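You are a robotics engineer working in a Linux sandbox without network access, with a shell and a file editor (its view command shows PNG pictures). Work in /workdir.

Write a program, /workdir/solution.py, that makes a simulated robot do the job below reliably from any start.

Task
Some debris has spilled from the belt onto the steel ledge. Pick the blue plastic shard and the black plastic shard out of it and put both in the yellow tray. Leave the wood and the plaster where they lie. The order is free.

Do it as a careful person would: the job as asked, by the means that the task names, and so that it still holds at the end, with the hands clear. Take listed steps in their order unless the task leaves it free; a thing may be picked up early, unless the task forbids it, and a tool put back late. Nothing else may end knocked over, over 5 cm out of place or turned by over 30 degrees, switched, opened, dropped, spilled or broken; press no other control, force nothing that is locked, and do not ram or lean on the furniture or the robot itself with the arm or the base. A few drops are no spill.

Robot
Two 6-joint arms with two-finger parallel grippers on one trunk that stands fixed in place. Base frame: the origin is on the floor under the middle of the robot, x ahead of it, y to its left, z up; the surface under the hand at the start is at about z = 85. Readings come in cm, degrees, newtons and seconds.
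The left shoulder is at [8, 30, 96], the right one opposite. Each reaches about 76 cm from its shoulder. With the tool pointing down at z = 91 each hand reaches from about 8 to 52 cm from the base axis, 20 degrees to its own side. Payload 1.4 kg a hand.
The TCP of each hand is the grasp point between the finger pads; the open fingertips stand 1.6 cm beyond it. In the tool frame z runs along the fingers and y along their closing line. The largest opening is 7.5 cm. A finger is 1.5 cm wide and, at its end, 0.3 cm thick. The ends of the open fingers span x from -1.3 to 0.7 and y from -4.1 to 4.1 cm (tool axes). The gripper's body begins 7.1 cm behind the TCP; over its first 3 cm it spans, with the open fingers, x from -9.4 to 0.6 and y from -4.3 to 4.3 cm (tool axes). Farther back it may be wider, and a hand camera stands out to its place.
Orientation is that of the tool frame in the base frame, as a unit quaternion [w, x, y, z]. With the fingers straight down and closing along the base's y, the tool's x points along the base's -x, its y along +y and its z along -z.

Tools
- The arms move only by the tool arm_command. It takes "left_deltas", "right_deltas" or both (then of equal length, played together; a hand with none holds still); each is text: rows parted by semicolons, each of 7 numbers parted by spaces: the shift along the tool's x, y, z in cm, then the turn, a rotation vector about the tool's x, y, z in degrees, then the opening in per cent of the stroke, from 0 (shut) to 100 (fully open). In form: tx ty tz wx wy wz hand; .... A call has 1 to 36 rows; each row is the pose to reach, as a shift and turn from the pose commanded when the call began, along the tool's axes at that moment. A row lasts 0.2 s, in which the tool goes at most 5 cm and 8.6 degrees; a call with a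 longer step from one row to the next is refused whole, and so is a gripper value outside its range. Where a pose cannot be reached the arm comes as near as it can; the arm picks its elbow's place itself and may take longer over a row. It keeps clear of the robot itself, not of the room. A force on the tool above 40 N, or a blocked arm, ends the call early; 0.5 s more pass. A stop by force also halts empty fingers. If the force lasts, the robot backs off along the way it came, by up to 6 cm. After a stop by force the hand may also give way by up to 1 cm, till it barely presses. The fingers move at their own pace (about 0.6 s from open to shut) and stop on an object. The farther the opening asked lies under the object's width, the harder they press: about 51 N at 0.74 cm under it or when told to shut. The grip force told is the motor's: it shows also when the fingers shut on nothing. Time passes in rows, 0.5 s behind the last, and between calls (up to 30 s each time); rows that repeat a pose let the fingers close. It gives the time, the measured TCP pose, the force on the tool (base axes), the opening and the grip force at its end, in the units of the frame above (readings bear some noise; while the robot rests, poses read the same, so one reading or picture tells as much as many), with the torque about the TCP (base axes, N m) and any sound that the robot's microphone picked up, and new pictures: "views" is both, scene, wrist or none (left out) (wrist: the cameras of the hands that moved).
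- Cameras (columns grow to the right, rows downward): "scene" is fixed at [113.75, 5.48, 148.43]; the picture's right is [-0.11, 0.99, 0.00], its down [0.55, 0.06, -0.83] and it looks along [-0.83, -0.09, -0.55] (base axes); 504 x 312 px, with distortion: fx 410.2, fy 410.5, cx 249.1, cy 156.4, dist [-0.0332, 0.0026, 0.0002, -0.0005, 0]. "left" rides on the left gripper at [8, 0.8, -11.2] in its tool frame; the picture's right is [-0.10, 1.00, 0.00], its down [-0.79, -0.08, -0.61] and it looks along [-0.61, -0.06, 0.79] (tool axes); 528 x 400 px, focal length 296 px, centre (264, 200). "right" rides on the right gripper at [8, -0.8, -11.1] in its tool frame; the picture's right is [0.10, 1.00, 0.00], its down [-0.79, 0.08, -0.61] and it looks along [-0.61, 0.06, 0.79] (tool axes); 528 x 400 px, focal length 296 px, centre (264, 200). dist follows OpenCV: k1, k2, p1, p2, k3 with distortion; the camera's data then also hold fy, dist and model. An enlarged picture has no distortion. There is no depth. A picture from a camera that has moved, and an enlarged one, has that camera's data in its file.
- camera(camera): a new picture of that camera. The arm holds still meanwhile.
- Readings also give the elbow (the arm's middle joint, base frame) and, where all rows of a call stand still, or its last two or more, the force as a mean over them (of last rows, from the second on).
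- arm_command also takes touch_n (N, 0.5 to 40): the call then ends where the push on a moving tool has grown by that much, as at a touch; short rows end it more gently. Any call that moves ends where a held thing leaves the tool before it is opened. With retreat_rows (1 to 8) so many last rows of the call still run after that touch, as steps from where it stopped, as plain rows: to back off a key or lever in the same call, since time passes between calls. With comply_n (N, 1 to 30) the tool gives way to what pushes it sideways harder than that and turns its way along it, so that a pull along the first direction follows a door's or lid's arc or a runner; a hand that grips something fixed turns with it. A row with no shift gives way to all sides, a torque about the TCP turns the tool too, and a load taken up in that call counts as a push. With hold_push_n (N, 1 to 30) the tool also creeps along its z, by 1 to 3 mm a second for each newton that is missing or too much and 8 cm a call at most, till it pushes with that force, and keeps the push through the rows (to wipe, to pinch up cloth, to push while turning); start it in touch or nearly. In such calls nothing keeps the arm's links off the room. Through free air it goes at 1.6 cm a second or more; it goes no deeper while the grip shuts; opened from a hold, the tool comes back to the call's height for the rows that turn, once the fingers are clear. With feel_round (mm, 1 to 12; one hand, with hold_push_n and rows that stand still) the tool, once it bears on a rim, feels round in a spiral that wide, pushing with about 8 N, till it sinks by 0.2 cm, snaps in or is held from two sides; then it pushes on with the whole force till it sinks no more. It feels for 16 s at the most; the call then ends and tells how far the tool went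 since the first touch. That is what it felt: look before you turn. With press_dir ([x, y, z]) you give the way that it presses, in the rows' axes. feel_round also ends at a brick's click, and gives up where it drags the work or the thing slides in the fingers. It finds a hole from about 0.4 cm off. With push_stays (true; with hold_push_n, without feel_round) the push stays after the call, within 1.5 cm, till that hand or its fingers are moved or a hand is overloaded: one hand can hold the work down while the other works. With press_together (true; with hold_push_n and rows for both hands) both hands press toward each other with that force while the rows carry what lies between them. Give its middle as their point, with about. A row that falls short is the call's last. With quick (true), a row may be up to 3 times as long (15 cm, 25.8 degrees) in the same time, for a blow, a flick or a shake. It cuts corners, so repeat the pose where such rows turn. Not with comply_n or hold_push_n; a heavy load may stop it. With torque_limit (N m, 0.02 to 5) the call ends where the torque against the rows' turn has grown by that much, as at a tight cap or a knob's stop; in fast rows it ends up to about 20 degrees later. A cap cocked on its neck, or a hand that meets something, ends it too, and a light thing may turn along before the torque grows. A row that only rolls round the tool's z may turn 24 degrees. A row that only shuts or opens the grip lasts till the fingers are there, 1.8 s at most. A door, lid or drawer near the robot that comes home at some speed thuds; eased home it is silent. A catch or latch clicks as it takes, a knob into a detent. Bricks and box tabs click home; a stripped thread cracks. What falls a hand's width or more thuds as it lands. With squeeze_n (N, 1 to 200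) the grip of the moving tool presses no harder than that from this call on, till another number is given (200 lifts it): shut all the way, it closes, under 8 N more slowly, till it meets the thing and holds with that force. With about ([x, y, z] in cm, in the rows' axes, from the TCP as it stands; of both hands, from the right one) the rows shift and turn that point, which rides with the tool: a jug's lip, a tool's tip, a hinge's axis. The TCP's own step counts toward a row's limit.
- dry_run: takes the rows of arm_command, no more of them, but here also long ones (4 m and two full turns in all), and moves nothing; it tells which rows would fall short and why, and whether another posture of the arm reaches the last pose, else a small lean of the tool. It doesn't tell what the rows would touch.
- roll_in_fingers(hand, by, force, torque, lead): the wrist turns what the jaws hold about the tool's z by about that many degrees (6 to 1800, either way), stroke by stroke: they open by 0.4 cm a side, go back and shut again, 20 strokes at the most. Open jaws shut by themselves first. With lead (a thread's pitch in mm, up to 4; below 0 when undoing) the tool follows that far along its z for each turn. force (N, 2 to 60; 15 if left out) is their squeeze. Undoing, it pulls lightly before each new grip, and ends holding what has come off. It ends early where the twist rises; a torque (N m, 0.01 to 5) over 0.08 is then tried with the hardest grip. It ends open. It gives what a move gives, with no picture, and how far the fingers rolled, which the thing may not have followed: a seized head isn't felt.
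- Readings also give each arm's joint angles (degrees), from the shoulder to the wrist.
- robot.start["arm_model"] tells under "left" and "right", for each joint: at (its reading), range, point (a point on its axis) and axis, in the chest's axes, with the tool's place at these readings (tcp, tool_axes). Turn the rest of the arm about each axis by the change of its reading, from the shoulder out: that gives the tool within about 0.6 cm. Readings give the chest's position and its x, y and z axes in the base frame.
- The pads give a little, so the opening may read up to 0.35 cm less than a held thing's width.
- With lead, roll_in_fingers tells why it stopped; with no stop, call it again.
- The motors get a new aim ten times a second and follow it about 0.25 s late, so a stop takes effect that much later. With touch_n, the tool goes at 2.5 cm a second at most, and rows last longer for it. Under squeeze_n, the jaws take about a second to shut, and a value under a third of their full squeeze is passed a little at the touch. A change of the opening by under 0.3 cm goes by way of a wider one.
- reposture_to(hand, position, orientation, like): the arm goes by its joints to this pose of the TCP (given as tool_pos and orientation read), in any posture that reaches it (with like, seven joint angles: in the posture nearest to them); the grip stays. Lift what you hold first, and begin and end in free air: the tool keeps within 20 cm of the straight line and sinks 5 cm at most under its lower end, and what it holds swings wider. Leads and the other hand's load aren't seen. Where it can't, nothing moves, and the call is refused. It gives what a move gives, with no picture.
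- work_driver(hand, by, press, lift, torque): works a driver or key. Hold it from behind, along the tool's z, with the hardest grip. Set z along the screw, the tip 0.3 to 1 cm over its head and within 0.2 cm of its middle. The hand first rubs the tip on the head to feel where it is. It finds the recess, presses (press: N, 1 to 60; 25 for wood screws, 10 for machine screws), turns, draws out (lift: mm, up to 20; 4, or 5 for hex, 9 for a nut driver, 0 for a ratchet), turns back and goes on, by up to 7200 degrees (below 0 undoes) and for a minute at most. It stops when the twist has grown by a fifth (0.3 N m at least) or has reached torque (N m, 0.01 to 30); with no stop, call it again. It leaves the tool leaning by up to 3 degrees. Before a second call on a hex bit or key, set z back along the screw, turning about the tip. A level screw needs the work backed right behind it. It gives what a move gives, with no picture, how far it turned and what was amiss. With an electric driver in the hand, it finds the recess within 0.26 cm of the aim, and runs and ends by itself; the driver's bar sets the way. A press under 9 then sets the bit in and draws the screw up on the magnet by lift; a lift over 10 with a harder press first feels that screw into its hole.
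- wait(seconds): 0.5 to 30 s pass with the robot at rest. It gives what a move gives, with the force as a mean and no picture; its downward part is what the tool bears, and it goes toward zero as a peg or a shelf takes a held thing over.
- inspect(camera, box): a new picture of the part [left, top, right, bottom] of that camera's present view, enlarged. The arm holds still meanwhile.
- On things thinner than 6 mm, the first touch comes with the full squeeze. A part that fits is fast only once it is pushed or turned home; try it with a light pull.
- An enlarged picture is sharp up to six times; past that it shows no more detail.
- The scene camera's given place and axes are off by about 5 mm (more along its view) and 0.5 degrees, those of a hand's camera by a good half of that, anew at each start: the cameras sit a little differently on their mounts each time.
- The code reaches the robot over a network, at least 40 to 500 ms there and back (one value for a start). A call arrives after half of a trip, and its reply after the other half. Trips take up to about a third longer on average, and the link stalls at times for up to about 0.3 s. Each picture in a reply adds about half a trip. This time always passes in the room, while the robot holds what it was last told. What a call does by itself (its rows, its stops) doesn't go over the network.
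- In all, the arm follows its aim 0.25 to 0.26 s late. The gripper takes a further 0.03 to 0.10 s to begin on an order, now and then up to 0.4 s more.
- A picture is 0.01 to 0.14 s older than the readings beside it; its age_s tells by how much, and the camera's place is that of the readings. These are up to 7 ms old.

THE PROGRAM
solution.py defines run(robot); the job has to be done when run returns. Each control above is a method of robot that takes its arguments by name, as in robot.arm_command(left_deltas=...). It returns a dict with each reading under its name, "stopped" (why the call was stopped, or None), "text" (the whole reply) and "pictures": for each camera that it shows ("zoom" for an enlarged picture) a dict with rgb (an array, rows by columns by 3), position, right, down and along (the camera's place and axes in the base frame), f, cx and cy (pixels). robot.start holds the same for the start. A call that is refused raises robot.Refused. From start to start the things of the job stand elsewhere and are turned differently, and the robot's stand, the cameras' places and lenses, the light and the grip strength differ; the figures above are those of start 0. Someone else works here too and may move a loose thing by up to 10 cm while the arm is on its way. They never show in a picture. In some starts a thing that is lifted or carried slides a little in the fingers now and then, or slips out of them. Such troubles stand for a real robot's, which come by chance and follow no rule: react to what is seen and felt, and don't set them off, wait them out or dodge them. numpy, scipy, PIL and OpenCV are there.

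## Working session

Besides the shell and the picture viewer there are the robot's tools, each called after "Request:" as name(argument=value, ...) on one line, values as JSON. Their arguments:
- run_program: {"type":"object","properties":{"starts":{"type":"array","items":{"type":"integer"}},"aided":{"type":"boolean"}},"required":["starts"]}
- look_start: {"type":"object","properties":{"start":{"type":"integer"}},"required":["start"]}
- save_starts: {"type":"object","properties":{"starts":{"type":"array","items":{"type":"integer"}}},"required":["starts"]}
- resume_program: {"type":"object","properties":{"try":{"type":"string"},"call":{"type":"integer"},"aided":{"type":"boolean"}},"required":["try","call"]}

Start 0 reads:
clock: 0.0
left_tool_pos: [39.74, 30.17, 88.51]
left_orientation: [0.001, 0.002, 1.0, 0.002]
left_force: [-0.5, 0.1, -0.2]
left_torque: [-0.02, 0.03, 0.02]
left_width: 7.49
left_gripper_force: 0.1
left_joint angles: [-0.1, 26.7, 0.0, 93.2, 59.9, 90.2, -0.3]
left_elbow: [19.95, 29.92, 119.49]
right_tool_pos: [39.74, -30.19, 88.45]
right_orientation: [0.001, 0.0, 1.0, -0.001]
right_force: [-0.7, -0.3, -0.3]
right_torque: [0.04, 0.0, 0.05]
right_width: 7.5
right_gripper_force: 0.1
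right_joint angles: [-0.2, 26.8, 0.0, 93.3, 59.8, 90.1, -0.3]
right_elbow: [19.98, -30.19, 119.77]
chest position: [-0.0, 0.0, 96.01]
chest axes: [[1.0, 0.0, 0.0], [0.0, 1.0, 0.0], [0.0, 0.0, 1.0]]
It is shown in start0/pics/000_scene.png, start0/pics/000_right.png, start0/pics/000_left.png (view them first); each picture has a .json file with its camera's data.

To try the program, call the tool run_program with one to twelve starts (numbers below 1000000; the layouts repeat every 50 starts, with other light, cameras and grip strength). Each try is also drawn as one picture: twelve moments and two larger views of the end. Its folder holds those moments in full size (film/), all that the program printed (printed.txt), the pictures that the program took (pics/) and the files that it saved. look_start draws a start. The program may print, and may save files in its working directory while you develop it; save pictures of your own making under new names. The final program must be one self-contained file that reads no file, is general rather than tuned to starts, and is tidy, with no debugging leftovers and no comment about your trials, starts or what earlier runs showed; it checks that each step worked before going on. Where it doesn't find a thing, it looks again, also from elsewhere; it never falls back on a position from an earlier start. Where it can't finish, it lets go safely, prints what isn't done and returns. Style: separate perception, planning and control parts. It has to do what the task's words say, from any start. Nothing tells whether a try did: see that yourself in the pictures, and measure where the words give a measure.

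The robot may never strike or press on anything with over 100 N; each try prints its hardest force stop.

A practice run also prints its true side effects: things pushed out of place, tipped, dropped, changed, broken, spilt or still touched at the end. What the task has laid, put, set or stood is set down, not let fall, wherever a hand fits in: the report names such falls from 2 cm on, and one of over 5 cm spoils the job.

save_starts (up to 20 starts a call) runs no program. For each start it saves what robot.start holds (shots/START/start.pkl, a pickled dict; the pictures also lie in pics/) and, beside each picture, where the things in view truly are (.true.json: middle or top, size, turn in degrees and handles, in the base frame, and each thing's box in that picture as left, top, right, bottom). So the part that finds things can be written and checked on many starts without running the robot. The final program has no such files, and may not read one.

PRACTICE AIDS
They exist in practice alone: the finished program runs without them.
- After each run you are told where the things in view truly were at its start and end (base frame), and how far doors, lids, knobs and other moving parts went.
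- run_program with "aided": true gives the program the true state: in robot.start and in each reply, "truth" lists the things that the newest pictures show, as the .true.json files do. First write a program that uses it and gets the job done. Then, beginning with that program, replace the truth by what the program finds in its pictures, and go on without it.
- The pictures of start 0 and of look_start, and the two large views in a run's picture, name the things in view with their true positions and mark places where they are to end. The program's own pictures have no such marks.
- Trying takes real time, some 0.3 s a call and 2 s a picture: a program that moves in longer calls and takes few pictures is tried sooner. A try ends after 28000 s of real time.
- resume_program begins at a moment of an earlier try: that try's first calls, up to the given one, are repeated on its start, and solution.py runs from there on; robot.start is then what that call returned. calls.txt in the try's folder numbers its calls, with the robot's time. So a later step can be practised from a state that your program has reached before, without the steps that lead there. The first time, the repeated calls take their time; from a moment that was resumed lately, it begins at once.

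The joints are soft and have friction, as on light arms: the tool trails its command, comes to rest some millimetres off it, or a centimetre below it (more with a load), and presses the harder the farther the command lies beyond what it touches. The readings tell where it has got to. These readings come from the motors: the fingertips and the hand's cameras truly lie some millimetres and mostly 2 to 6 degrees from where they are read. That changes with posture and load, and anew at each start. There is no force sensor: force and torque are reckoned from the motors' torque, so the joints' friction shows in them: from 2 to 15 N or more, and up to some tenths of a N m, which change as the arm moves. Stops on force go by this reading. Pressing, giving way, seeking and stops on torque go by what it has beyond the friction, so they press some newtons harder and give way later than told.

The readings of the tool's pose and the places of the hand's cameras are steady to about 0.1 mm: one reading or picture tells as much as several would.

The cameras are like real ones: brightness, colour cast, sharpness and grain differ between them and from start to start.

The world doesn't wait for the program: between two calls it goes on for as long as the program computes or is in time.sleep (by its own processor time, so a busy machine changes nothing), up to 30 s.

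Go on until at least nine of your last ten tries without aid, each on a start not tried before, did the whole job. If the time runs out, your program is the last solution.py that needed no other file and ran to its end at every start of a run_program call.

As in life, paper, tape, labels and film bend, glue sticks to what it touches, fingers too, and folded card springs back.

```bash
cd /workdir; ls -laR . | head -50; cat start0/pics/*.json; nproc; python3 -V
```

```text
.:
total 16
drwxr-xr-x  4 agent agent 4096 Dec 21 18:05 .
drwxr-xr-x 22 root  root  4096 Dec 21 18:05 ..
drwxr-xr-x  2 agent agent 4096 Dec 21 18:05 pics
drwxr-xr-x  3 agent agent 4096 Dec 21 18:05 start0

./pics:
total 8
drwxr-xr-x 2 agent agent 4096 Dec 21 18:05 .
drwxr-xr-x 4 agent agent 4096 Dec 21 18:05 ..

./start0:
total 12
drwxr-xr-x 3 agent agent 4096 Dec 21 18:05 .
drwxr-xr-x 4 agent agent 4096 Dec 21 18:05 ..
drwxr-xr-x 2 agent agent 4096 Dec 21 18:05 pics

./start0/pics:
total 700
drwxr-xr-x 2 agent agent   4096 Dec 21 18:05 .
drwxr-xr-x 3 agent agent   4096 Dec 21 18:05 ..
-rw-r--r-- 1 agent agent    195 Jan  1  1970 000_left.json
-rw-r--r-- 1 agent agent 241683 Jan  1  1970 000_left.png
-rw-r--r-- 1 agent agent    192 Jan  1  1970 000_right.json
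-rw-r--r-- 1 agent agent 226919 Jan  1  1970 000_right.png
-rw-r--r-- 1 agent agent    275 Jan  1  1970 000_scene.json
-rw-r--r-- 1 agent agent 220215 Jan  1  1970 000_scene.png
{"position": [31.74, 30.86, 99.61], "right": [0.1006, 0.9949, 0.0022], "down": [0.7845, -0.0807, 0.6148], "along": [0.612, -0.0601, -0.7887], "f": 296.3, "cx": 264.0, "cy": 200.0, "age_s": 0.069}{"position": [31.7, -30.94, 99.58], "right": [-0.098, 0.9952, -0.003], "down": [0.7847, 0.0792, 0.6148], "along": [0.6121, 0.0579, -0.7887], "f": 296.3, "cx": 264.0, "cy": 200.0, "age_s": 0.1}{"position": [113.75, 5.48, 148.43], "right": [-0.1105, 0.9939, 0.0], "down": [0.5471, 0.0608, -0.8349], "along": [-0.8298, -0.0922, -0.5505], "f": 410.2, "cx": 249.1, "cy": 156.4, "fy": 410.5, "dist": [-0.0332, 0.0026, 0.0002, -0.0005, 0], "model": "radial", "age_s": 0.081}2
Python 3.13.15
```

View /workdir/start0/pics/000_scene.png

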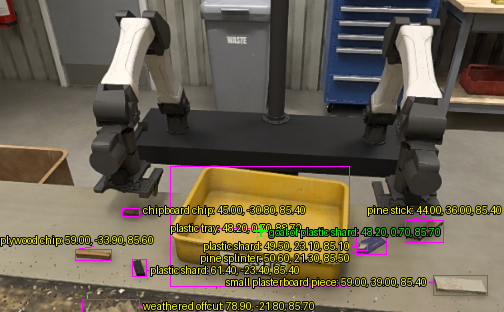

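View /workdir/start0/pics/000_right.png

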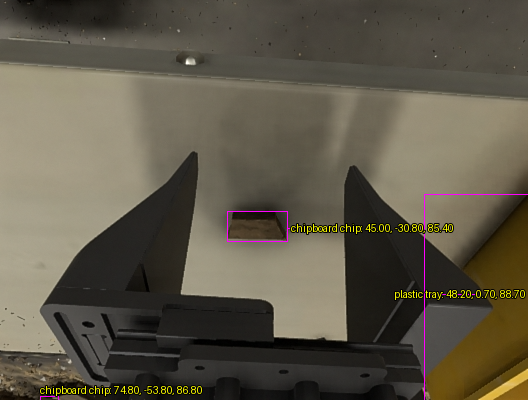

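View /workdir/start0/pics/000_left.png

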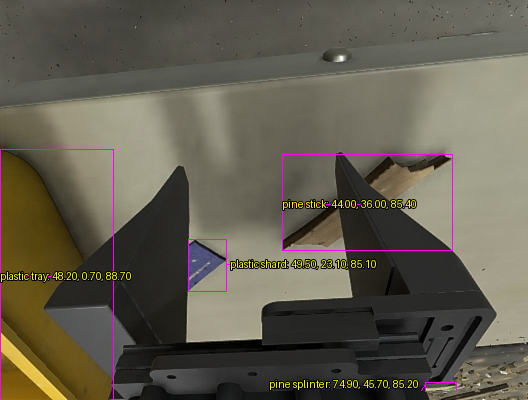

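Request:
save_starts(starts=[0,1,2,3,4,5,6,7,8,9,10,11,12,13,14,15,16,17,18,19])

```text
shots/0: start.pkl, pics/000_scene.true.json, pics/000_right.true.json, pics/000_left.true.json
shots/1: start.pkl, pics/000_scene.true.json, pics/000_right.true.json, pics/000_left.true.json
shots/2: start.pkl, pics/000_scene.true.json, pics/000_right.true.json, pics/000_left.true.json
shots/3: start.pkl, pics/000_scene.true.json, pics/000_right.true.json, pics/000_left.true.json
shots/4: start.pkl, pics/000_scene.true.json, pics/000_right.true.json, pics/000_left.true.json
shots/5: start.pkl, pics/000_scene.true.json, pics/000_right.true.json, pics/000_left.true.json
shots/6: start.pkl, pics/000_scene.true.json, pics/000_right.true.json, pics/000_left.true.json
shots/7: start.pkl, pics/000_scene.true.json, pics/000_right.true.json, pics/000_left.true.json
shots/8: start.pkl, pics/000_scene.true.json, pics/000_right.true.json, pics/000_left.true.json
shots/9: start.pkl, pics/000_scene.true.json, pics/000_right.true.json, pics/000_left.true.json
shots/10: start.pkl, pics/000_scene.true.json, pics/000_right.true.json, pics/000_left.true.json
shots/11: start.pkl, pics/000_scene.true.json, pics/000_right.true.json, pics/000_left.true.json
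shots/12: start.pkl, pics/000_scene.true.json, pics/000_right.true.json, pics/000_left.true.json
shots/13: start.pkl, pics/000_scene.true.json, pics/000_right.true.json, pics/000_left.true.json
shots/14: start.pkl, pics/000_scene.true.json, pics/000_right.true.json, pics/000_left.true.json
shots/15: start.pkl, pics/000_scene.true.json, pics/000_right.true.json, pics/000_left.true.json
shots/16: start.pkl, pics/000_scene.true.json, pics/000_right.true.json, pics/000_left.true.json
shots/17: start.pkl, pics/000_scene.true.json, pics/000_right.true.json, pics/000_left.true.json
shots/18: start.pkl, pics/000_scene.true.json, pics/000_right.true.json, pics/000_left.true.json
shots/19: start.pkl, pics/000_scene.true.json, pics/000_right.true.json, pics/000_left.true.json
```

Request:
look_start(start=1)

```text
clock: 0.0
left_tool_pos: [49.68, 30.35, 88.6]
left_orientation: [0.0, 0.0, 1.0, 0.003]
left_force: [-0.3, 0.5, -0.4]
left_torque: [0.03, 0.0, 0.0]
left_width: 7.5
left_gripper_force: 0.0
left_joint angles: [-0.3, 52.2, 0.0, 50.5, 77.3, 90.3, -0.3]
left_elbow: [28.9, 30.06, 112.18]
right_tool_pos: [39.8, -30.29, 88.49]
right_orientation: [0.002, 0.0, 1.0, -0.003]
right_force: [-0.4, -0.1, 0.0]
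right_torque: [0.01, 0.0, 0.01]
right_width: 7.51
right_gripper_force: 0.1
right_joint angles: [-0.3, 26.7, 0.0, 93.3, 59.7, 90.3, -0.3]
right_elbow: [19.8, -30.24, 119.5]
chest position: [-0.01, -0.0, 96.0]
chest axes: [[1.0, 0.0, 0.0], [0.0, 1.0, 0.0], [0.0, 0.0, 1.0]]
pictures: runs/002_start1/pics/000_scene.png, runs/002_start1/pics/000_right.png, runs/002_start1/pics/000_left.png
```

```bash
cd /workdir; ls -R shots/0; cat shots/0/pics/000_scene.true.json; echo; python3 -c "
import pickle
s=pickle.load(open('shots/0/start.pkl','rb'))
for k,v in s.items():
    if k=='pictures':
        for c,p in v.items(): print(c,{a:(b.shape if a=='rgb' else b) for a,b in p.items()})
    else: print(k,repr(v))
"; pip list 2>/dev/null
```

```text
shots/0:
pics
start.pkl

shots/0/pics:
000_left.json
000_left.png
000_left.true.json
000_right.json
000_right.png
000_right.true.json
000_scene.json
000_scene.png
000_scene.true.json
{"time_s": 0.0, "things": [{"name": "plastic shard", "centre": [49.5, 23.1, 85.1], "size": [7.9, 3.5, 0.3], "yaw": -48.0, "tilt": 0, "foot_top_z": [85.0, 85.3], "box": [356, 234, 386, 254]}, {"name": "plastic tray", "centre": [48.2, 0.7, 88.7], "size": [33.0, 24.0, 7.5], "yaw": 84.0, "tilt": 0, "foot_top_z": [85.0, 92.5], "box": [170, 166, 349, 286]}, {"name": "plastic shard", "centre": [61.4, -23.4, 85.4], "size": [4.5, 1.8, 0.9], "yaw": -145.0, "tilt": 0, "foot_top_z": [85.0, 85.9], "box": [132, 259, 146, 276]}, {"name": "chipboard chip", "centre": [45.0, -30.8, 85.4], "size": [3.9, 2.0, 0.9], "yaw": -90.0, "tilt": 0, "foot_top_z": [85.0, 85.9], "box": [122, 208, 139, 216]}, {"name": "pine stick", "centre": [44.0, 36.0, 85.4], "size": [11.3, 2.6, 0.9], "yaw": -50.0, "tilt": 0, "foot_top_z": [85.0, 85.9], "box": [405, 220, 443, 242]}, {"name": "pine splinter",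 "centre": [50.6, 21.3, 85.5], "size": [2.7, 1.7, 0.4], "yaw": -55.0, "tilt": 0, "foot_top_z": [85.3, 85.7], "box": [356, 243, 367, 250]}, {"name": "plywood chip", "centre": [59.0, -33.9, 85.6], "size": [7.5, 1.4, 1.2], "yaw": -90.0, "tilt": 0, "foot_top_z": [85.0, 86.2], "box": [75, 249, 111, 260]}, {"name": "small plasterboard piece", "centre": [59.0, 39.0, 85.4], "size": [9.1, 3.0, 0.9], "yaw": -90.0, "tilt": 0, "foot_top_z": [85.0, 85.9], "box": [433, 275, 487, 295]}, {"name": "pine splinter", "centre": [74.9, 45.7, 85.2], "size": [11.6, 1.0, 0.5], "yaw": -90.0, "tilt": 0, "foot_top_z": [85.0, 85.5]}, {"name": "weathered offcut", "centre": [78.9, -21.8, 85.7], "size": [18.9, 12.6, 1.5], "yaw": -136.0, "tilt": 0, "foot_top_z": [85.0, 86.5], "box": [82, 299, 139, 318]}, {"name": "chipboard chip", "centre": [74.8, -53.8, 86.8], "size": [3.8, 1.5, 0.6], "yaw": -130.0, "tilt": 0, "foot_top_z": [86.5, 87.1]}]}
stopped None
text 'clock: 0.0\nleft_tool_pos: [39.74, 30.17, 88.51]\nleft_orientation: [0.001, 0.002, 1.0, 0.002]\nleft_force: [-0.5, 0.1, -0.2]\nleft_torque: [-0.02, 0.03, 0.02]\nleft_width: 7.49\nleft_gripper_force: 0.1\nleft_joint angles: [-0.1, 26.7, 0.0, 93.2, 59.9, 90.2, -0.3]\nleft_elbow: [19.95, 29.92, 119.49]\nright_tool_pos: [39.74, -30.19, 88.45]\nright_orientation: [0.001, 0.0, 1.0, -0.001]\nright_force: [-0.7, -0.3, -0.3]\nright_torque: [0.04, 0.0, 0.05]\nright_width: 7.5\nright_gripper_force: 0.1\nright_joint angles: [-0.2, 26.8, 0.0, 93.3, 59.8, 90.1, -0.3]\nright_elbow: [19.98, -30.19, 119.77]\nchest position: [-0.0, 0.0, 96.01]\nchest axes: [[1.0, 0.0, 0.0], [0.0, 1.0, 0.0], [0.0, 0.0, 1.0]]'
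clock 0.0
left_tool_pos [39.74, 30.17, 88.51]
left_orientation [0.001, 0.002, 1.0, 0.002]
left_force [-0.5, 0.1, -0.2]
left_torque [-0.02, 0.03, 0.02]
left_width 7.49
left_gripper_force 0.1
left_joint angles [-0.1, 26.7, 0.0, 93.2, 59.9, 90.2, -0.3]
left_elbow [19.95, 29.92, 119.49]
right_tool_pos [39.74, -30.19, 88.45]
right_orientation [0.001, 0.0, 1.0, -0.001]
right_force [-0.7, -0.3, -0.3]
right_torque [0.04, 0.0, 0.05]
right_width 7.5
right_gripper_force 0.1
right_joint angles [-0.2, 26.8, 0.0, 93.3, 59.8, 90.1, -0.3]
right_elbow [19.98, -30.19, 119.77]
chest position [-0.0, 0.0, 96.01]
chest axes [[1.0, 0.0, 0.0], [0.0, 1.0, 0.0], [0.0, 0.0, 1.0]]
scene {'position': array([113.75,   5.48, 148.43]), 'right': array([-0.1105,  0.9939,  0.    ]), 'down': array([ 0.5471,  0.0608, -0.8349]), 'along': array([-0.8298, -0.0922, -0.5505]), 'f': 410.2, 'cx': 249.1, 'cy': 156.4, 'fy': 410.5, 'dist': array([-0.0332,  0.0026,  0.0002, -0.0005,  0.    ]), 'model': 'radial', 'age_s': 0.081, 'rgb': (312, 504, 3)}
right {'position': array([ 31.7 , -30.94,  99.58]), 'right': array([-0.098 ,  0.9952, -0.003 ]), 'down': array([0.7847, 0.0792, 0.6148]), 'along': array([ 0.6121,  0.0579, -0.7887]), 'f': 296.3, 'cx': 264.0, 'cy': 200.0, 'age_s': 0.1, 'rgb': (400, 528, 3)}
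left {'position': array([31.74, 30.86, 99.61]), 'right': array([0.1006, 0.9949, 0.0022]), 'down': array([ 0.7845, -0.0807,  0.6148]), 'along': array([ 0.612 , -0.0601, -0.7887]), 'f': 296.3, 'cx': 264.0, 'cy': 200.0, 'age_s': 0.069, 'rgb': (400, 528, 3)}
arm_model {'left': {'at': [-0.15, 26.71, 0.0, 93.25, 59.9, 90.16, -0.32], 'range': [[-148.0, 173.0], [-88.0, 118.0], [0.0, 0.0], [2.0, 175.0], [-88.0, 88.0], [2.0, 178.0], [-118.0, 118.0]], 'point': [[6.0, 30.0, -4.09], [8.0, 30.0, 0.0], [8.0, 30.0, 0.0], [19.87, 30.03, 23.58], [44.09, 30.1, 16.55], [48.06, 30.11, 9.16], [44.12, 30.11, 5.62]], 'axis': [[0.0, 0.0, -1.0], [-0.0026, 1.0, 0.0], [0.0, 0.0, 0.0], [-0.0026, 1.0, 0.0], [-0.0026, 1.0, 0.0], [1.0, 0.0026, 0.0025], [-0.0025, -0.0028, 1.0]], 'slides': [False, False, False, False, False, False, False], 'tcp': [39.75, 30.16, -7.5], 'tool_axes': [[-1.0, 0.0029, -0.0024], [0.0029, 1.0, 0.0028], [0.0025, 0.0028, -1.0]]}, 'right': {'at': [-0.23, 26.77, 0.0, 93.3, 59.8, 90.06, -0.26], 'range': [[-148.0, 173.0], [-88.0, 118.0], [0.0, 0.0], [2.0, 175.0], [-88.0, 88.0], [2.0, 178.0], [-118.0, 118.0]], 'point': [[6.0, -30.0, -4.09], [8.0, -30.01, 0.0], [8.0, -30.01, 0.0], [19.89, -30.05, 23.57], [44.1, -30.15, 16.49], [48.07, -30.17, 9.09], [44.12, -30.16, 5.56]], 'axis': [[0.0, 0.0, 1.0], [0.004, 1.0, 0.0], [0.0, 0.0, 0.0], [0.004, 1.0, 0.0], [0.004, 1.0, 0.0], [-1.0, 0.004, -0.0022], [0.0022, -0.0011, -1.0]], 'slides': [False, False, False, False, False, False, False], 'tcp': [39.75, -30.18, -7.55], 'tool_axes': [[-1.0, -0.0006, -0.0022], [-0.0006, 1.0, -0.0011], [0.0022, -0.0011, -1.0]]}}
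```

View /workdir/runs/002_start1/pics/000_scene.png

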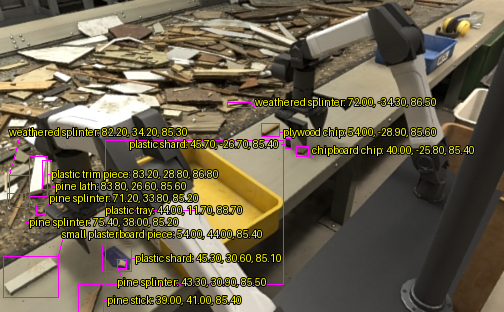

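```bash
cd /workdir; mkdir -p dev; cat > dev/montage.py <<'E'
import pickle,sys,json,numpy as np,cv2
def load(i): return pickle.load(open(f'/workdir/shots/{i}/start.pkl','rb'))
if __name__=='__main__':
    cam=sys.argv[1]; ids=[int(a) for a in sys.argv[3:]]
    ims=[]
    for i in ids:
        im=load(i)['pictures'][cam]['rgb'][:,:,::-1].copy()
        cv2.putText(im,str(i),(5,20),0,0.7,(0,0,255),2); ims.append(im)
    h=max(i.shape[0] for i in ims);w=max(i.shape[1] for i in ims)
    ims=[cv2.copyMakeBorder(i,0,h-i.shape[0],0,w-i.shape[1],0) for i in ims]
    while len(ims)%3: ims.append(ims[0]*0)
    cv2.imwrite(sys.argv[2],np.vstack([np.hstack(ims[k:k+3]) for k in range(0,len(ims),3)]))
E
python3 dev/montage.py scene dev/m1.png 0 1 2 3 4 5 6 7 8 9 10 11;python3 dev/montage.py scene dev/m2.png 12 13 14 15 16 17 18 19
python3 - <<'E'
import json,pickle,numpy as np
for i in range(20):
    s=pickle.load(open(f'/workdir/shots/{i}/start.pkl','rb'))
    p=s['pictures']['scene']
    print(i,'cam',p['position'],p['f'],p['rgb'].shape,'L',s['left_tool_pos'],'R',s['right_tool_pos'],s['chest position'])
    seen={}
    for c in ['scene','left','right']:
        for t in json.load(open(f'/workdir/shots/{i}/pics/000_{c}.true.json'))['things']:
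            seen[(t['name'],tuple(t['centre']))]=t
    for t in seen.values():
        if t['centre'][0]<68 and ('plastic' in t['name'] or t['foot_top_z'][0]>85.1): print('    ',t['name'],t['centre'],t['size'],t['yaw'],t['tilt'],t['foot_top_z'])
E
```

```text
0 cam [113.75   5.48 148.43] 410.2 (312, 504, 3) L [39.74, 30.17, 88.51] R [39.74, -30.19, 88.45] [-0.0, 0.0, 96.01]
     plastic shard [49.5, 23.1, 85.1] [7.9, 3.5, 0.3] -48.0 0 [85.0, 85.3]
     plastic tray [48.2, 0.7, 88.7] [33.0, 24.0, 7.5] 84.0 0 [85.0, 92.5]
     plastic shard [61.4, -23.4, 85.4] [4.5, 1.8, 0.9] -145.0 0 [85.0, 85.9]
     pine splinter [50.6, 21.3, 85.5] [2.7, 1.7, 0.4] -55.0 0 [85.3, 85.7]
1 cam [ -8.39  53.24 145.38] 387.2 (312, 504, 3) L [49.68, 30.35, 88.6] R [39.8, -30.29, 88.49] [-0.01, -0.0, 96.0]
     plastic shard [45.3, 30.6, 85.1] [7.9, 3.5, 0.3] -178.0 0 [85.0, 85.3]
     plastic tray [44.0, 11.7, 88.7] [33.0, 24.0, 7.5] 173.0 0 [85.0, 92.5]
     plastic shard [45.7, -26.7, 85.4] [4.5, 1.8, 0.9] -47.0 0 [85.0, 85.9]
     pine splinter [43.3, 30.9, 85.5] [2.7, 1.7, 0.4] 175.0 0 [85.3, 85.7]
2 cam [ 84.95  60.27 169.59] 401.4 (312, 504, 3) L [30.04, 56.17, 88.74] R [39.72, -30.04, 88.45] [0.01, 0.01, 96.0]
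     plastic shard [51.7, 30.7, 85.1] [7.9, 3.5, 0.3] 7.0 0 [85.0, 85.3]
     plastic tray [44.9, 7.4, 88.7] [33.0, 24.0, 7.5] 92.0 0 [85.0, 92.5]
     plastic shard [49.0, -21.5, 85.4] [4.5, 1.8, 0.9] 156.0 0 [85.0, 85.9]
     pine splinter [53.8, 30.6, 85.5] [2.7, 1.7, 0.4] 0.0 0 [85.3, 85.7]
3 cam [ 17.69 -66.96 196.68] 410.6 (312, 504, 3) L [39.91, 29.89, 88.59] R [39.9, -30.31, 88.55] [-0.0, -0.01, 96.0]
     plastic shard [41.8, 24.4, 85.1] [7.9, 3.5, 0.3] 103.0 0 [85.0, 85.3]
     plastic tray [43.5, 1.1, 88.7] [33.0, 24.0, 7.5] -174.0 0 [85.0, 92.5]
     plastic shard [38.9, -25.1, 85.4] [4.5, 1.8, 0.9] 131.0 0 [85.0, 85.9]
     pine splinter [41.8, 26.5, 85.5] [2.7, 1.7, 0.4] 96.0 0 [85.3, 85.7]
4 cam [103.92  16.11 154.82] 410.6 (312, 504, 3) L [39.69, 30.24, 88.54] R [39.61, -30.19, 88.47] [0.0, 0.0, 96.02]
     plastic shard [49.1, 27.1, 85.1] [7.9, 3.5, 0.3] 99.0 0 [85.0, 85.3]
     plastic tray [47.0, 5.0, 88.7] [33.0, 24.0, 7.5] -90.0 0 [85.0, 92.5]
     plastic shard [47.8, -20.5, 85.4] [4.5, 1.8, 0.9] -120.0 0 [85.0, 85.9]
     pine splinter [49.1, 29.2, 85.5] [2.7, 1.7, 0.4] 92.0 0 [85.3, 85.7]
5 cam [ 91.61  27.76 165.7 ] 332.6 (312, 504, 3) L [39.43, 30.07, 89.36] R [39.71, -30.32, 88.47] [-0.01, 0.01, 96.0]
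     plastic shard [56.7, 29.9, 85.1] [7.9, 3.5, 0.3] -150.0 0 [85.0, 85.3]
     plastic tray [43.2, 5.8, 88.7] [33.0, 24.0, 7.5] -81.0 0 [85.0, 92.5]
     plastic shard [39.3, -19.5, 85.4] [4.5, 1.8, 0.9] 159.0 0 [85.0, 85.9]
     pine splinter [54.7, 29.2, 85.5] [2.7, 1.7, 0.4] -157.0 0 [85.3, 85.7]
6 cam [-49.84  86.34 206.34] 410.6 (312, 504, 3) L [39.86, 30.29, 88.68] R [39.9, -30.02, 88.55] [0.0, -0.02, 95.99]
     plastic shard [40.7, 34.0, 85.1] [7.9, 3.5, 0.3] 167.0 0 [85.0, 85.3]
     plastic tray [49.1, 4.5, 88.7] [33.0, 24.0, 7.5] 80.0 0 [85.0, 92.5]
     pine splinter [38.8, 34.8, 85.5] [2.7, 1.7, 0.4] 160.0 0 [85.3, 85.7]
7 cam [100.4   -1.58 168.14] 410.6 (312, 504, 3) L [29.69, 56.5, 88.85] R [39.84, -30.31, 88.49] [-0.01, -0.01, 96.0]
     plastic shard [53.1, 31.5, 85.1] [7.9, 3.5, 0.3] 31.0 0 [85.0, 85.3]
     plastic tray [44.2, 4.8, 88.7] [33.0, 24.0, 7.5] 91.0 0 [85.0, 92.5]
     plastic shard [38.4, -17.9, 85.4] [4.5, 1.8, 0.9] -85.0 0 [85.0, 85.9]
     pine splinter [55.1, 32.3, 85.5] [2.7, 1.7, 0.4] 24.0 0 [85.3, 85.7]
8 cam [112.07   9.65 142.6 ] 410.6 (312, 504, 3) L [39.72, 30.06, 89.29] R [40.11, -30.19, 88.93] [0.01, -0.01, 95.99]
     plastic shard [46.8, 24.1, 85.1] [7.9, 3.5, 0.3] -43.0 0 [85.0, 85.3]
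     plastic tray [52.0, 0.0, 88.7] [33.0, 24.0, 7.5] -90.0 0 [85.0, 92.5]
     plastic shard [48.8, -22.7, 85.4] [4.5, 1.8, 0.9] -28.0 0 [85.0, 85.9]
     pine splinter [48.1, 22.5, 85.5] [2.7, 1.7, 0.4] -50.0 0 [85.3, 85.7]
9 cam [ 87.02 -19.   172.93] 385.3 (312, 504, 3) L [39.78, 29.74, 88.46] R [39.74, -30.13, 88.45] [-0.02, 0.0, 95.99]
     plastic shard [54.1, 19.4, 85.1] [7.9, 3.5, 0.3] 45.0 0 [85.0, 85.3]
     plastic tray [46.3, -3.7, 88.7] [33.0, 24.0, 7.5] -87.0 0 [85.0, 92.5]
     plastic shard [51.6, -31.2, 85.4] [4.5, 1.8, 0.9] -81.0 0 [85.0, 85.9]
     pine splinter [55.8, 20.6, 85.5] [2.7, 1.7, 0.4] 38.0 0 [85.3, 85.7]
10 cam [ 99.15 -29.53 159.19] 410.6 (312, 504, 3) L [39.77, 29.94, 88.62] R [39.81, -30.05, 88.53] [-0.0, -0.0, 96.0]
     plastic shard [60.4, 26.7, 85.1] [7.9, 3.5, 0.3] -62.0 0 [85.0, 85.3]
     plastic tray [45.9, 2.3, 88.7] [33.0, 24.0, 7.5] -90.0 0 [85.0, 92.5]
     plastic shard [44.5, -21.9, 85.4] [4.5, 1.8, 0.9] 64.0 0 [85.0, 85.9]
     pine splinter [61.1, 24.7, 85.5] [2.7, 1.7, 0.4] -69.0 0 [85.3, 85.7]
11 cam [ 34.81 -77.07 196.4 ] 410.6 (312, 504, 3) L [39.84, 30.09, 88.54] R [30.54, -30.21, 88.44] [0.01, 0.0, 95.99]
     plastic shard [42.8, 24.5, 85.1] [7.9, 3.5, 0.3] 56.0 0 [85.0, 85.3]
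     plastic tray [45.0, -7.5, 88.7] [33.0, 24.0, 7.5] -99.0 0 [85.0, 92.5]
     plastic shard [45.1, -31.8, 85.4] [4.5, 1.8, 0.9] -32.0 0 [85.0, 85.9]
     pine splinter [44.2, 26.0, 85.5] [2.7, 1.7, 0.4] 49.0 0 [85.3, 85.7]
12 cam [ 81.34  58.27 155.02] 393.7 (312, 504, 3) L [39.82, 30.28, 88.49] R [39.78, -29.95, 88.45] [-0.01, 0.0, 95.99]
     plastic shard [54.4, 21.4, 85.1] [7.9, 3.5, 0.3] -167.0 0 [85.0, 85.3]
     plastic tray [50.0, 0.5, 88.7] [33.0, 24.0, 7.5] 89.0 0 [85.0, 92.5]
     plastic shard [59.8, -34.9, 85.4] [4.5, 1.8, 0.9] -136.0 0 [85.0, 85.9]
     pine splinter [52.3, 21.3, 85.5] [2.7, 1.7, 0.4] -174.0 0 [85.3, 85.7]
13 cam [ 96.35 -24.71 167.21] 378.6 (312, 504, 3) L [27.9, 58.13, 89.05] R [39.65, -30.1, 88.42] [0.02, -0.01, 96.01]
     plastic shard [53.9, 36.5, 85.1] [7.9, 3.5, 0.3] -52.0 0 [85.0, 85.3]
     plastic tray [44.1, 11.1, 88.7] [33.0, 24.0, 7.5] -81.0 0 [85.0, 92.5]
     plastic shard [54.4, -15.8, 85.4] [4.5, 1.8, 0.9] 180.0 0 [85.0, 85.9]Traceback (most recent call last):
  File "<stdin>", line 11, in <module>
KeyError: 'foot_top_z'
```

View /workdir/dev/m1.png

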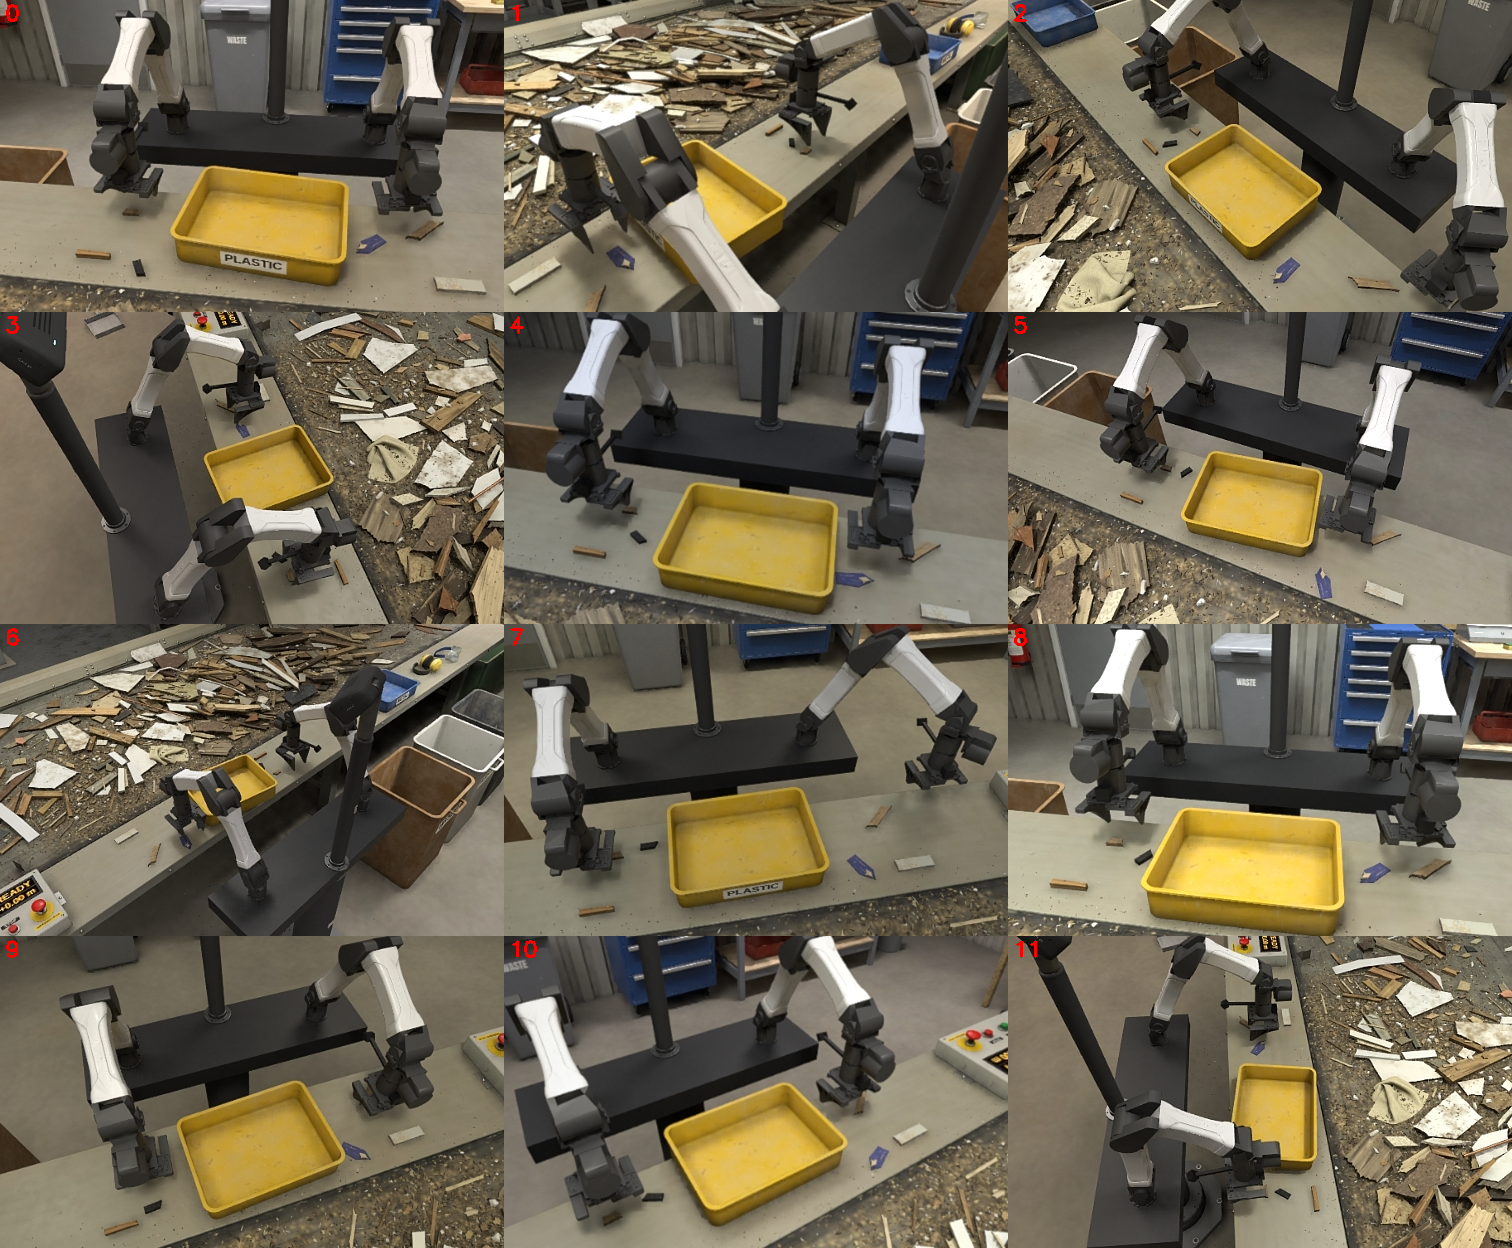

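View /workdir/dev/m2.png

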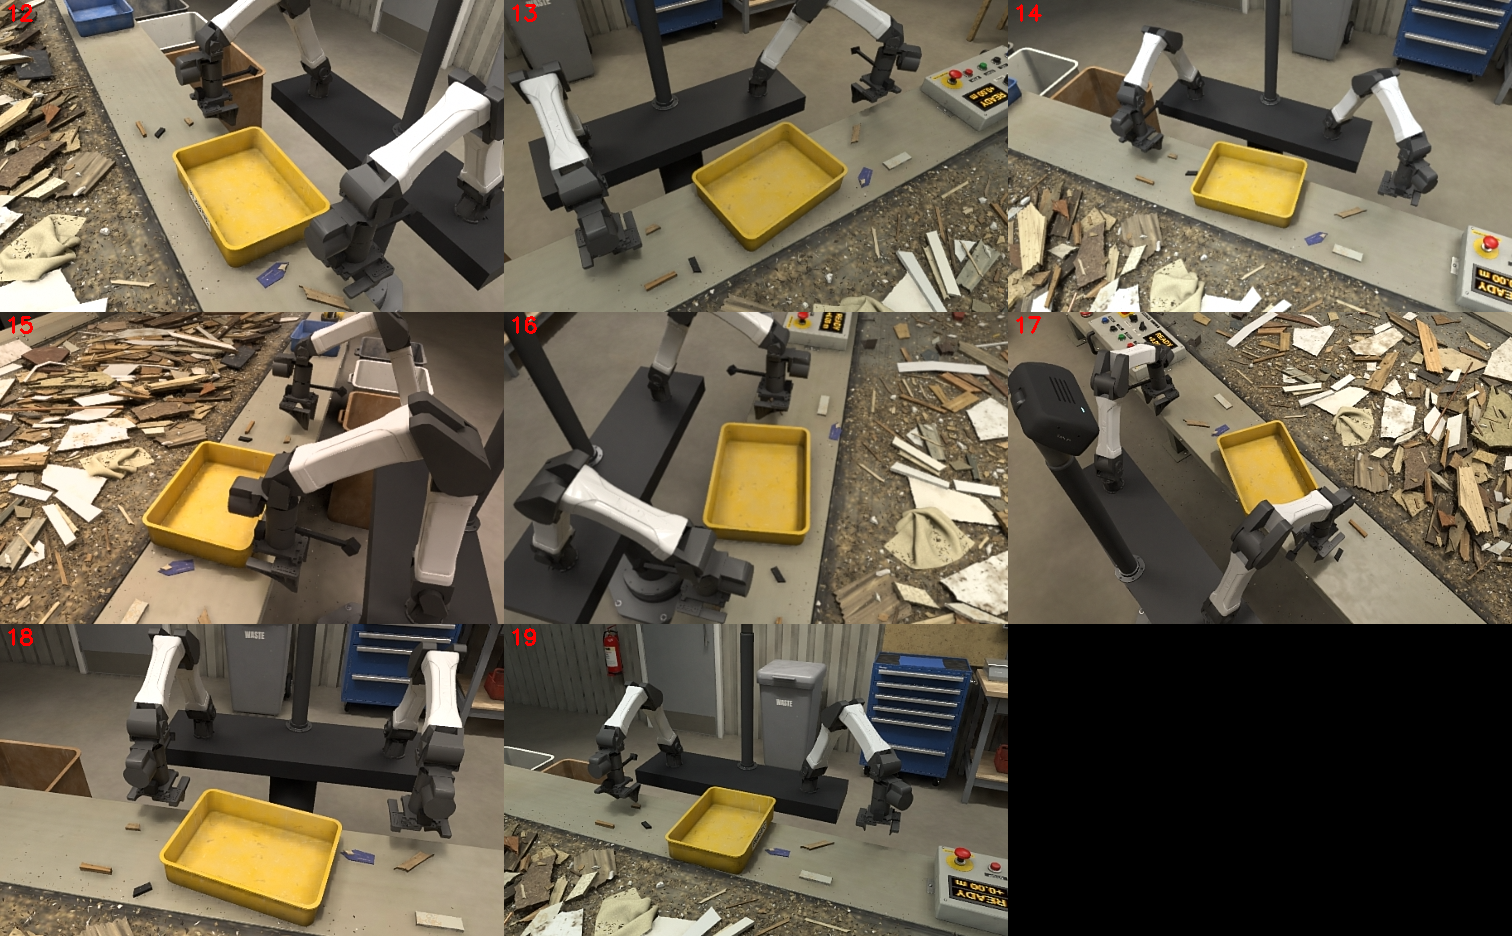

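```bash
cd /workdir; python3 - <<'E'
import json,pickle,numpy as np
for i in range(20):
    s=pickle.load(open(f'/workdir/shots/{i}/start.pkl','rb'))
    seen={}
    for c in ['scene','left','right']:
        for t in json.load(open(f'/workdir/shots/{i}/pics/000_{c}.true.json'))['things']:
            if 'centre' not in t or 'foot_top_z' not in t: 
                print('   ??',t); continue
            seen[(t['name'],tuple(t['centre']))]=t
    print(i,'Lq',s['left_orientation'],'|',' | '.join(f"{t['name'].split()[0][:5]}{t['size'][0]} {t['centre'][0]},{t['centre'][1]} {t['yaw']:.0f}" for t in sorted(seen.values(),key=lambda t:t['size'][0]) if t['centre'][0]<66 and abs(t['centre'][1])<70))
E
python3 dev/montage.py left dev/m1.png 0 1 3 4 6 8 9 11 15
```

```text
0 Lq [0.001, 0.002, 1.0, 0.002] | pine2.7 50.6,21.3 -55 | chipb3.9 45.0,-30.8 -90 | plast4.5 61.4,-23.4 -145 | plywo7.5 59.0,-33.9 -90 | plast7.9 49.5,23.1 -48 | small9.1 59.0,39.0 -90 | pine11.3 44.0,36.0 -50 | plast33.0 48.2,0.7 84
1 Lq [0.0, 0.0, 1.0, 0.003] | pine2.7 43.3,30.9 175 | chipb3.9 40.0,-25.8 -90 | plast4.5 45.7,-26.7 -47 | plywo7.5 54.0,-28.9 -90 | plast7.9 45.3,30.6 -178 | small9.1 54.0,44.0 -90 | pine11.3 39.0,41.0 -50 | plast33.0 44.0,11.7 173
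2 Lq [0.0, -0.003, 1.0, 0.009] | pine2.7 53.8,30.6 0 | chipb3.9 40.0,-20.8 -90 | plast4.5 49.0,-21.5 156 | plywo7.5 54.0,-23.9 -90 | plast7.9 51.7,30.7 7 | pine11.3 39.0,46.0 -50 | plast33.0 44.9,7.4 92
3 Lq [0.004, 0.003, 1.0, -0.003] | pine2.7 41.8,26.5 96 | chipb3.9 40.0,-30.8 -90 | plast4.5 38.9,-25.1 131 | plywo7.5 54.0,-33.9 -90 | plast7.9 41.8,24.4 103 | small9.1 54.0,39.0 -90 | pine11.3 39.0,36.0 -50 | plast33.0 43.5,1.1 -174
4 Lq [0.0, 0.0, 1.0, 0.003] | pine2.7 49.1,29.2 92 | chipb3.9 40.0,-25.8 -90 | plast4.5 47.8,-20.5 -120 | plywo7.5 54.0,-28.9 -90 | plast7.9 49.1,27.1 99 | small9.1 54.0,44.0 -90 | pine11.3 39.0,41.0 -50 | plast33.0 47.0,5.0 -90
5 Lq [-0.005, -0.001, 1.0, -0.005] | pine2.7 54.7,29.2 -157 | chipb3.9 40.0,-25.8 -90 | plast4.5 39.3,-19.5 159 | plywo7.5 54.0,-28.9 -90 | plast7.9 56.7,29.9 -150 | small9.1 54.0,44.0 -90 | pine11.3 39.0,41.0 -50 | plast33.0 43.2,5.8 -81
6 Lq [0.004, 0.001, 1.0, 0.003] | pine2.7 38.8,34.8 160 | chipb3.9 45.0,-20.8 -90 | plywo7.5 59.0,-23.9 -90 | plast7.9 40.7,34.0 167 | small9.1 59.0,49.0 -90 | pine11.3 44.0,46.0 -50 | plast33.0 49.1,4.5 80
7 Lq [0.002, -0.002, 1.0, 0.007] | pine2.7 55.1,32.3 24 | chipb3.9 40.0,-25.8 -90 | plast4.5 38.4,-17.9 -85 | plywo7.5 54.0,-28.9 -90 | plast7.9 53.1,31.5 31 | small9.1 54.0,44.0 -90 | pine11.3 39.0,41.0 -50 | plast33.0 44.2,4.8 91
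8 Lq [0.0, 0.0, 1.0, -0.004] | pine2.7 48.1,22.5 -50 | chipb3.9 45.0,-30.8 -90 | plast4.5 48.8,-22.7 -28 | plywo7.5 59.0,-33.9 -90 | plast7.9 46.8,24.1 -43 | small9.1 59.0,39.0 -90 | pine11.3 44.0,36.0 -50 | plast33.0 52.0,0.0 -90
9 Lq [0.003, 0.005, 1.0, -0.004] | pine2.7 55.8,20.6 38 | chipb3.9 40.0,-35.8 -90 | plast4.5 51.6,-31.2 -81 | plywo7.5 54.0,-38.9 -90 | plast7.9 54.1,19.4 45 | small9.1 54.0,34.0 -90 | pine11.3 39.0,31.0 -50 | plast33.0 46.3,-3.7 -87
10 Lq [0.002, 0.005, 1.0, 0.003] | pine2.7 61.1,24.7 -69 | chipb3.9 45.0,-30.8 -90 | plast4.5 44.5,-21.9 64 | plast7.9 60.4,26.7 -62 | small9.1 59.0,39.0 -90 | pine11.3 44.0,36.0 -50 | plast33.0 45.9,2.3 -90
11 Lq [0.003, -0.001, 1.0, -0.003] | pine2.7 44.2,26.0 49 | chipb3.9 40.0,-30.8 -90 | plast4.5 45.1,-31.8 -32 | plywo7.5 54.0,-33.9 -90 | plast7.9 42.8,24.5 56 | small9.1 54.0,39.0 -90 | pine11.3 39.0,36.0 -50 | plast33.0 45.0,-7.5 -99
12 Lq [0.002, 0.0, 1.0, 0.002] | pine2.7 52.3,21.3 -174 | chipb3.9 50.0,-35.8 -90 | plast4.5 59.8,-34.9 -136 | plywo7.5 64.0,-38.9 -90 | plast7.9 54.4,21.4 -167 | pine11.3 49.0,31.0 -50 | plast33.0 50.0,0.5 89
   ?? {'name': 'emergency stop', 'centre': [40.0, 86.5, 94.1], 'handles': [[40.0, 86.5, 94.5]], 'moves': 'slides', 'axis': [0.0, 0.0, -1.0], 'now': 0.0, 'shut_open': [0.0, 0.8], 'box': [445, 69, 458, 82]}
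   ?? {'name': 'belt stop button', 'centre': [39.5, 95.5, 92.0], 'handles': [[39.5, 95.5, 92.6]], 'moves': 'slides', 'axis': [0.0, 0.0, -1.0], 'now': -0.0, 'shut_open': [0.0, 0.4], 'box': [461, 69, 469, 75]}
   ?? {'name': 'emergency stop', 'centre': [40.0, 86.5, 94.1], 'handles': [[40.0, 86.5, 94.5]], 'moves': 'slides', 'axis': [0.0, 0.0, -1.0], 'now': 0.0, 'shut_open': [0.0, 0.8]}
   ?? {'name': 'belt stop button', 'centre': [39.5, 95.5, 92.0], 'handles': [[39.5, 95.5, 92.6]], 'moves': 'slides', 'axis': [0.0, 0.0, -1.0], 'now': -0.0, 'shut_open': [0.0, 0.4]}
   ?? {'name': 'emergency stop', 'centre': [40.0, 86.5, 94.1], 'handles': [[40.0, 86.5, 94.5]], 'moves': 'slides', 'axis': [0.0, 0.0, -1.0], 'now': 0.0, 'shut_open': [0.0, 0.8]}
   ?? {'name': 'belt stop button', 'centre': [39.5, 95.5, 92.0], 'handles': [[39.5, 95.5, 92.6]], 'moves': 'slides', 'axis': [0.0, 0.0, -1.0], 'now': -0.0, 'shut_open': [0.0, 0.4]}
13 Lq [0.007, 0.0, 1.0, 0.005] | pine2.7 54.8,34.6 -60 | chipb3.9 40.0,-20.8 -90 | plast4.5 54.4,-15.8 180 | plywo7.5 54.0,-23.9 -90 | plast7.9 53.9,36.5 -52 | small9.1 54.0,49.0 -90 | pine11.3 39.0,46.0 -50 | plast33.0 44.1,11.1 -81
   ?? {'name': 'emergency stop', 'centre': [40.0, 86.5, 94.1], 'handles': [[40.0, 86.5, 94.5]], 'moves': 'slides', 'axis': [0.0, 0.0, -1.0], 'now': 0.0, 'shut_open': [0.0, 0.8], 'box': [475, 235, 491, 249]}
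   ?? {'name': 'emergency stop', 'centre': [40.0, 86.5, 94.1], 'handles': [[40.0, 86.5, 94.5]], 'moves': 'slides', 'axis': [0.0, 0.0, -1.0], 'now': 0.0, 'shut_open': [0.0, 0.8]}
   ?? {'name': 'emergency stop', 'centre': [40.0, 86.5, 94.1], 'handles': [[40.0, 86.5, 94.5]], 'moves': 'slides', 'axis': [0.0, 0.0, -1.0], 'now': 0.0, 'shut_open': [0.0, 0.8]}
14 Lq [0.01, -0.001, 1.0, 0.007] | chipb3.9 40.0,-20.8 -90 | plast4.5 44.6,-10.7 116 | plywo7.5 54.0,-23.9 -90 | plast7.9 52.4,38.9 139 | small9.1 54.0,49.0 -90 | pine11.3 39.0,46.0 -50 | plast33.0 43.0,11.8 -84
15 Lq [0.003, 0.005, 1.0, -0.004] | pine2.7 58.5,35.7 28 | chipb3.9 45.0,-20.8 -90 | plast4.5 58.1,-16.8 3 | plywo7.5 59.0,-23.9 -90 | plast7.9 56.6,34.9 35 | small9.1 59.0,49.0 -90 | pine11.3 44.0,46.0 -50 | plast33.0 53.9,14.5 -90
16 Lq [0.002, 0.005, 1.0, -0.004] | chipb3.9 45.0,-30.8 -90 | plast4.5 56.6,-21.0 135 | plywo7.5 59.0,-33.9 -90 | plast7.9 64.3,29.0 88 | small9.1 59.0,39.0 -90 | pine11.3 44.0,36.0 -50 | plast33.0 46.8,2.2 -81
   ?? {'name': 'belt stop button', 'centre': [44.5, 85.5, 92.0], 'handles': [[44.5, 85.5, 92.6]], 'moves': 'slides', 'axis': [0.0, 0.0, -1.0], 'now': -0.0, 'shut_open': [0.0, 0.4], 'box': [119, 31, 125, 36]}
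   ?? {'name': 'belt stop button', 'centre': [44.5, 85.5, 92.0], 'handles': [[44.5, 85.5, 92.6]], 'moves': 'slides', 'axis': [0.0, 0.0, -1.0], 'now': -0.0, 'shut_open': [0.0, 0.4]}
   ?? {'name': 'belt stop button', 'centre': [44.5, 85.5, 92.0], 'handles': [[44.5, 85.5, 92.6]], 'moves': 'slides', 'axis': [0.0, 0.0, -1.0], 'now': -0.0, 'shut_open': [0.0, 0.4]}
17 Lq [0.002, -0.001, 1.0, 0.008] | pine2.7 46.7,27.9 176 | chipb3.9 45.0,-30.8 -90 | plast4.5 47.6,-36.5 23 | plywo7.5 59.0,-33.9 -90 | plast7.9 48.8,27.6 -177 | small9.1 59.0,39.0 -90 | pine11.3 44.0,36.0 -50 | plast33.0 49.1,0.6 -109
18 Lq [0.003, -0.001, 1.0, 0.003] | pine2.7 48.7,16.3 -100 | chipb3.9 50.0,-35.8 -90 | plywo7.5 64.0,-38.9 -90 | plast7.9 49.2,18.3 -93 | small9.1 64.0,34.0 -90 | pine11.3 49.0,31.0 -50 | plast33.0 55.3,-4.9 -101
   ?? {'name': 'emergency stop', 'centre': [40.0, 81.5, 94.1], 'handles': [[40.0, 81.5, 94.5]], 'moves': 'slides', 'axis': [0.0, 0.0, -1.0], 'now': 0.0, 'shut_open': [0.0, 0.8], 'box': [450, 223, 467, 239]}
   ?? {'name': 'belt stop button', 'centre': [39.5, 90.5, 92.0], 'handles': [[39.5, 90.5, 92.6]], 'moves': 'slides', 'axis': [0.0, 0.0, -1.0], 'now': -0.0, 'shut_open': [0.0, 0.4], 'box': [486, 238, 497, 247]}
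   ?? {'name': 'emergency stop', 'centre': [40.0, 81.5, 94.1], 'handles': [[40.0, 81.5, 94.5]], 'moves': 'slides', 'axis': [0.0, 0.0, -1.0], 'now': 0.0, 'shut_open': [0.0, 0.8]}
   ?? {'name': 'belt stop button', 'centre': [39.5, 90.5, 92.0], 'handles': [[39.5, 90.5, 92.6]], 'moves': 'slides', 'axis': [0.0, 0.0, -1.0], 'now': -0.0, 'shut_open': [0.0, 0.4]}
   ?? {'name': 'emergency stop', 'centre': [40.0, 81.5, 94.1], 'handles': [[40.0, 81.5, 94.5]], 'moves': 'slides', 'axis': [0.0, 0.0, -1.0], 'now': 0.0, 'shut_open': [0.0, 0.8]}
   ?? {'name': 'belt stop button', 'centre': [39.5, 90.5, 92.0], 'handles': [[39.5, 90.5, 92.6]], 'moves': 'slides', 'axis': [0.0, 0.0, -1.0], 'now': -0.0, 'shut_open': [0.0, 0.4]}
19 Lq [0.001, -0.003, 1.0, 0.008] | chipb3.9 40.0,-25.8 -90 | plast4.5 49.2,-15.6 -116 | plywo7.5 54.0,-28.9 -90 | plast7.9 46.3,30.0 -81 | small9.1 54.0,44.0 -90 | pine11.3 39.0,41.0 -50 | plast33.0 44.5,11.4 -179
```

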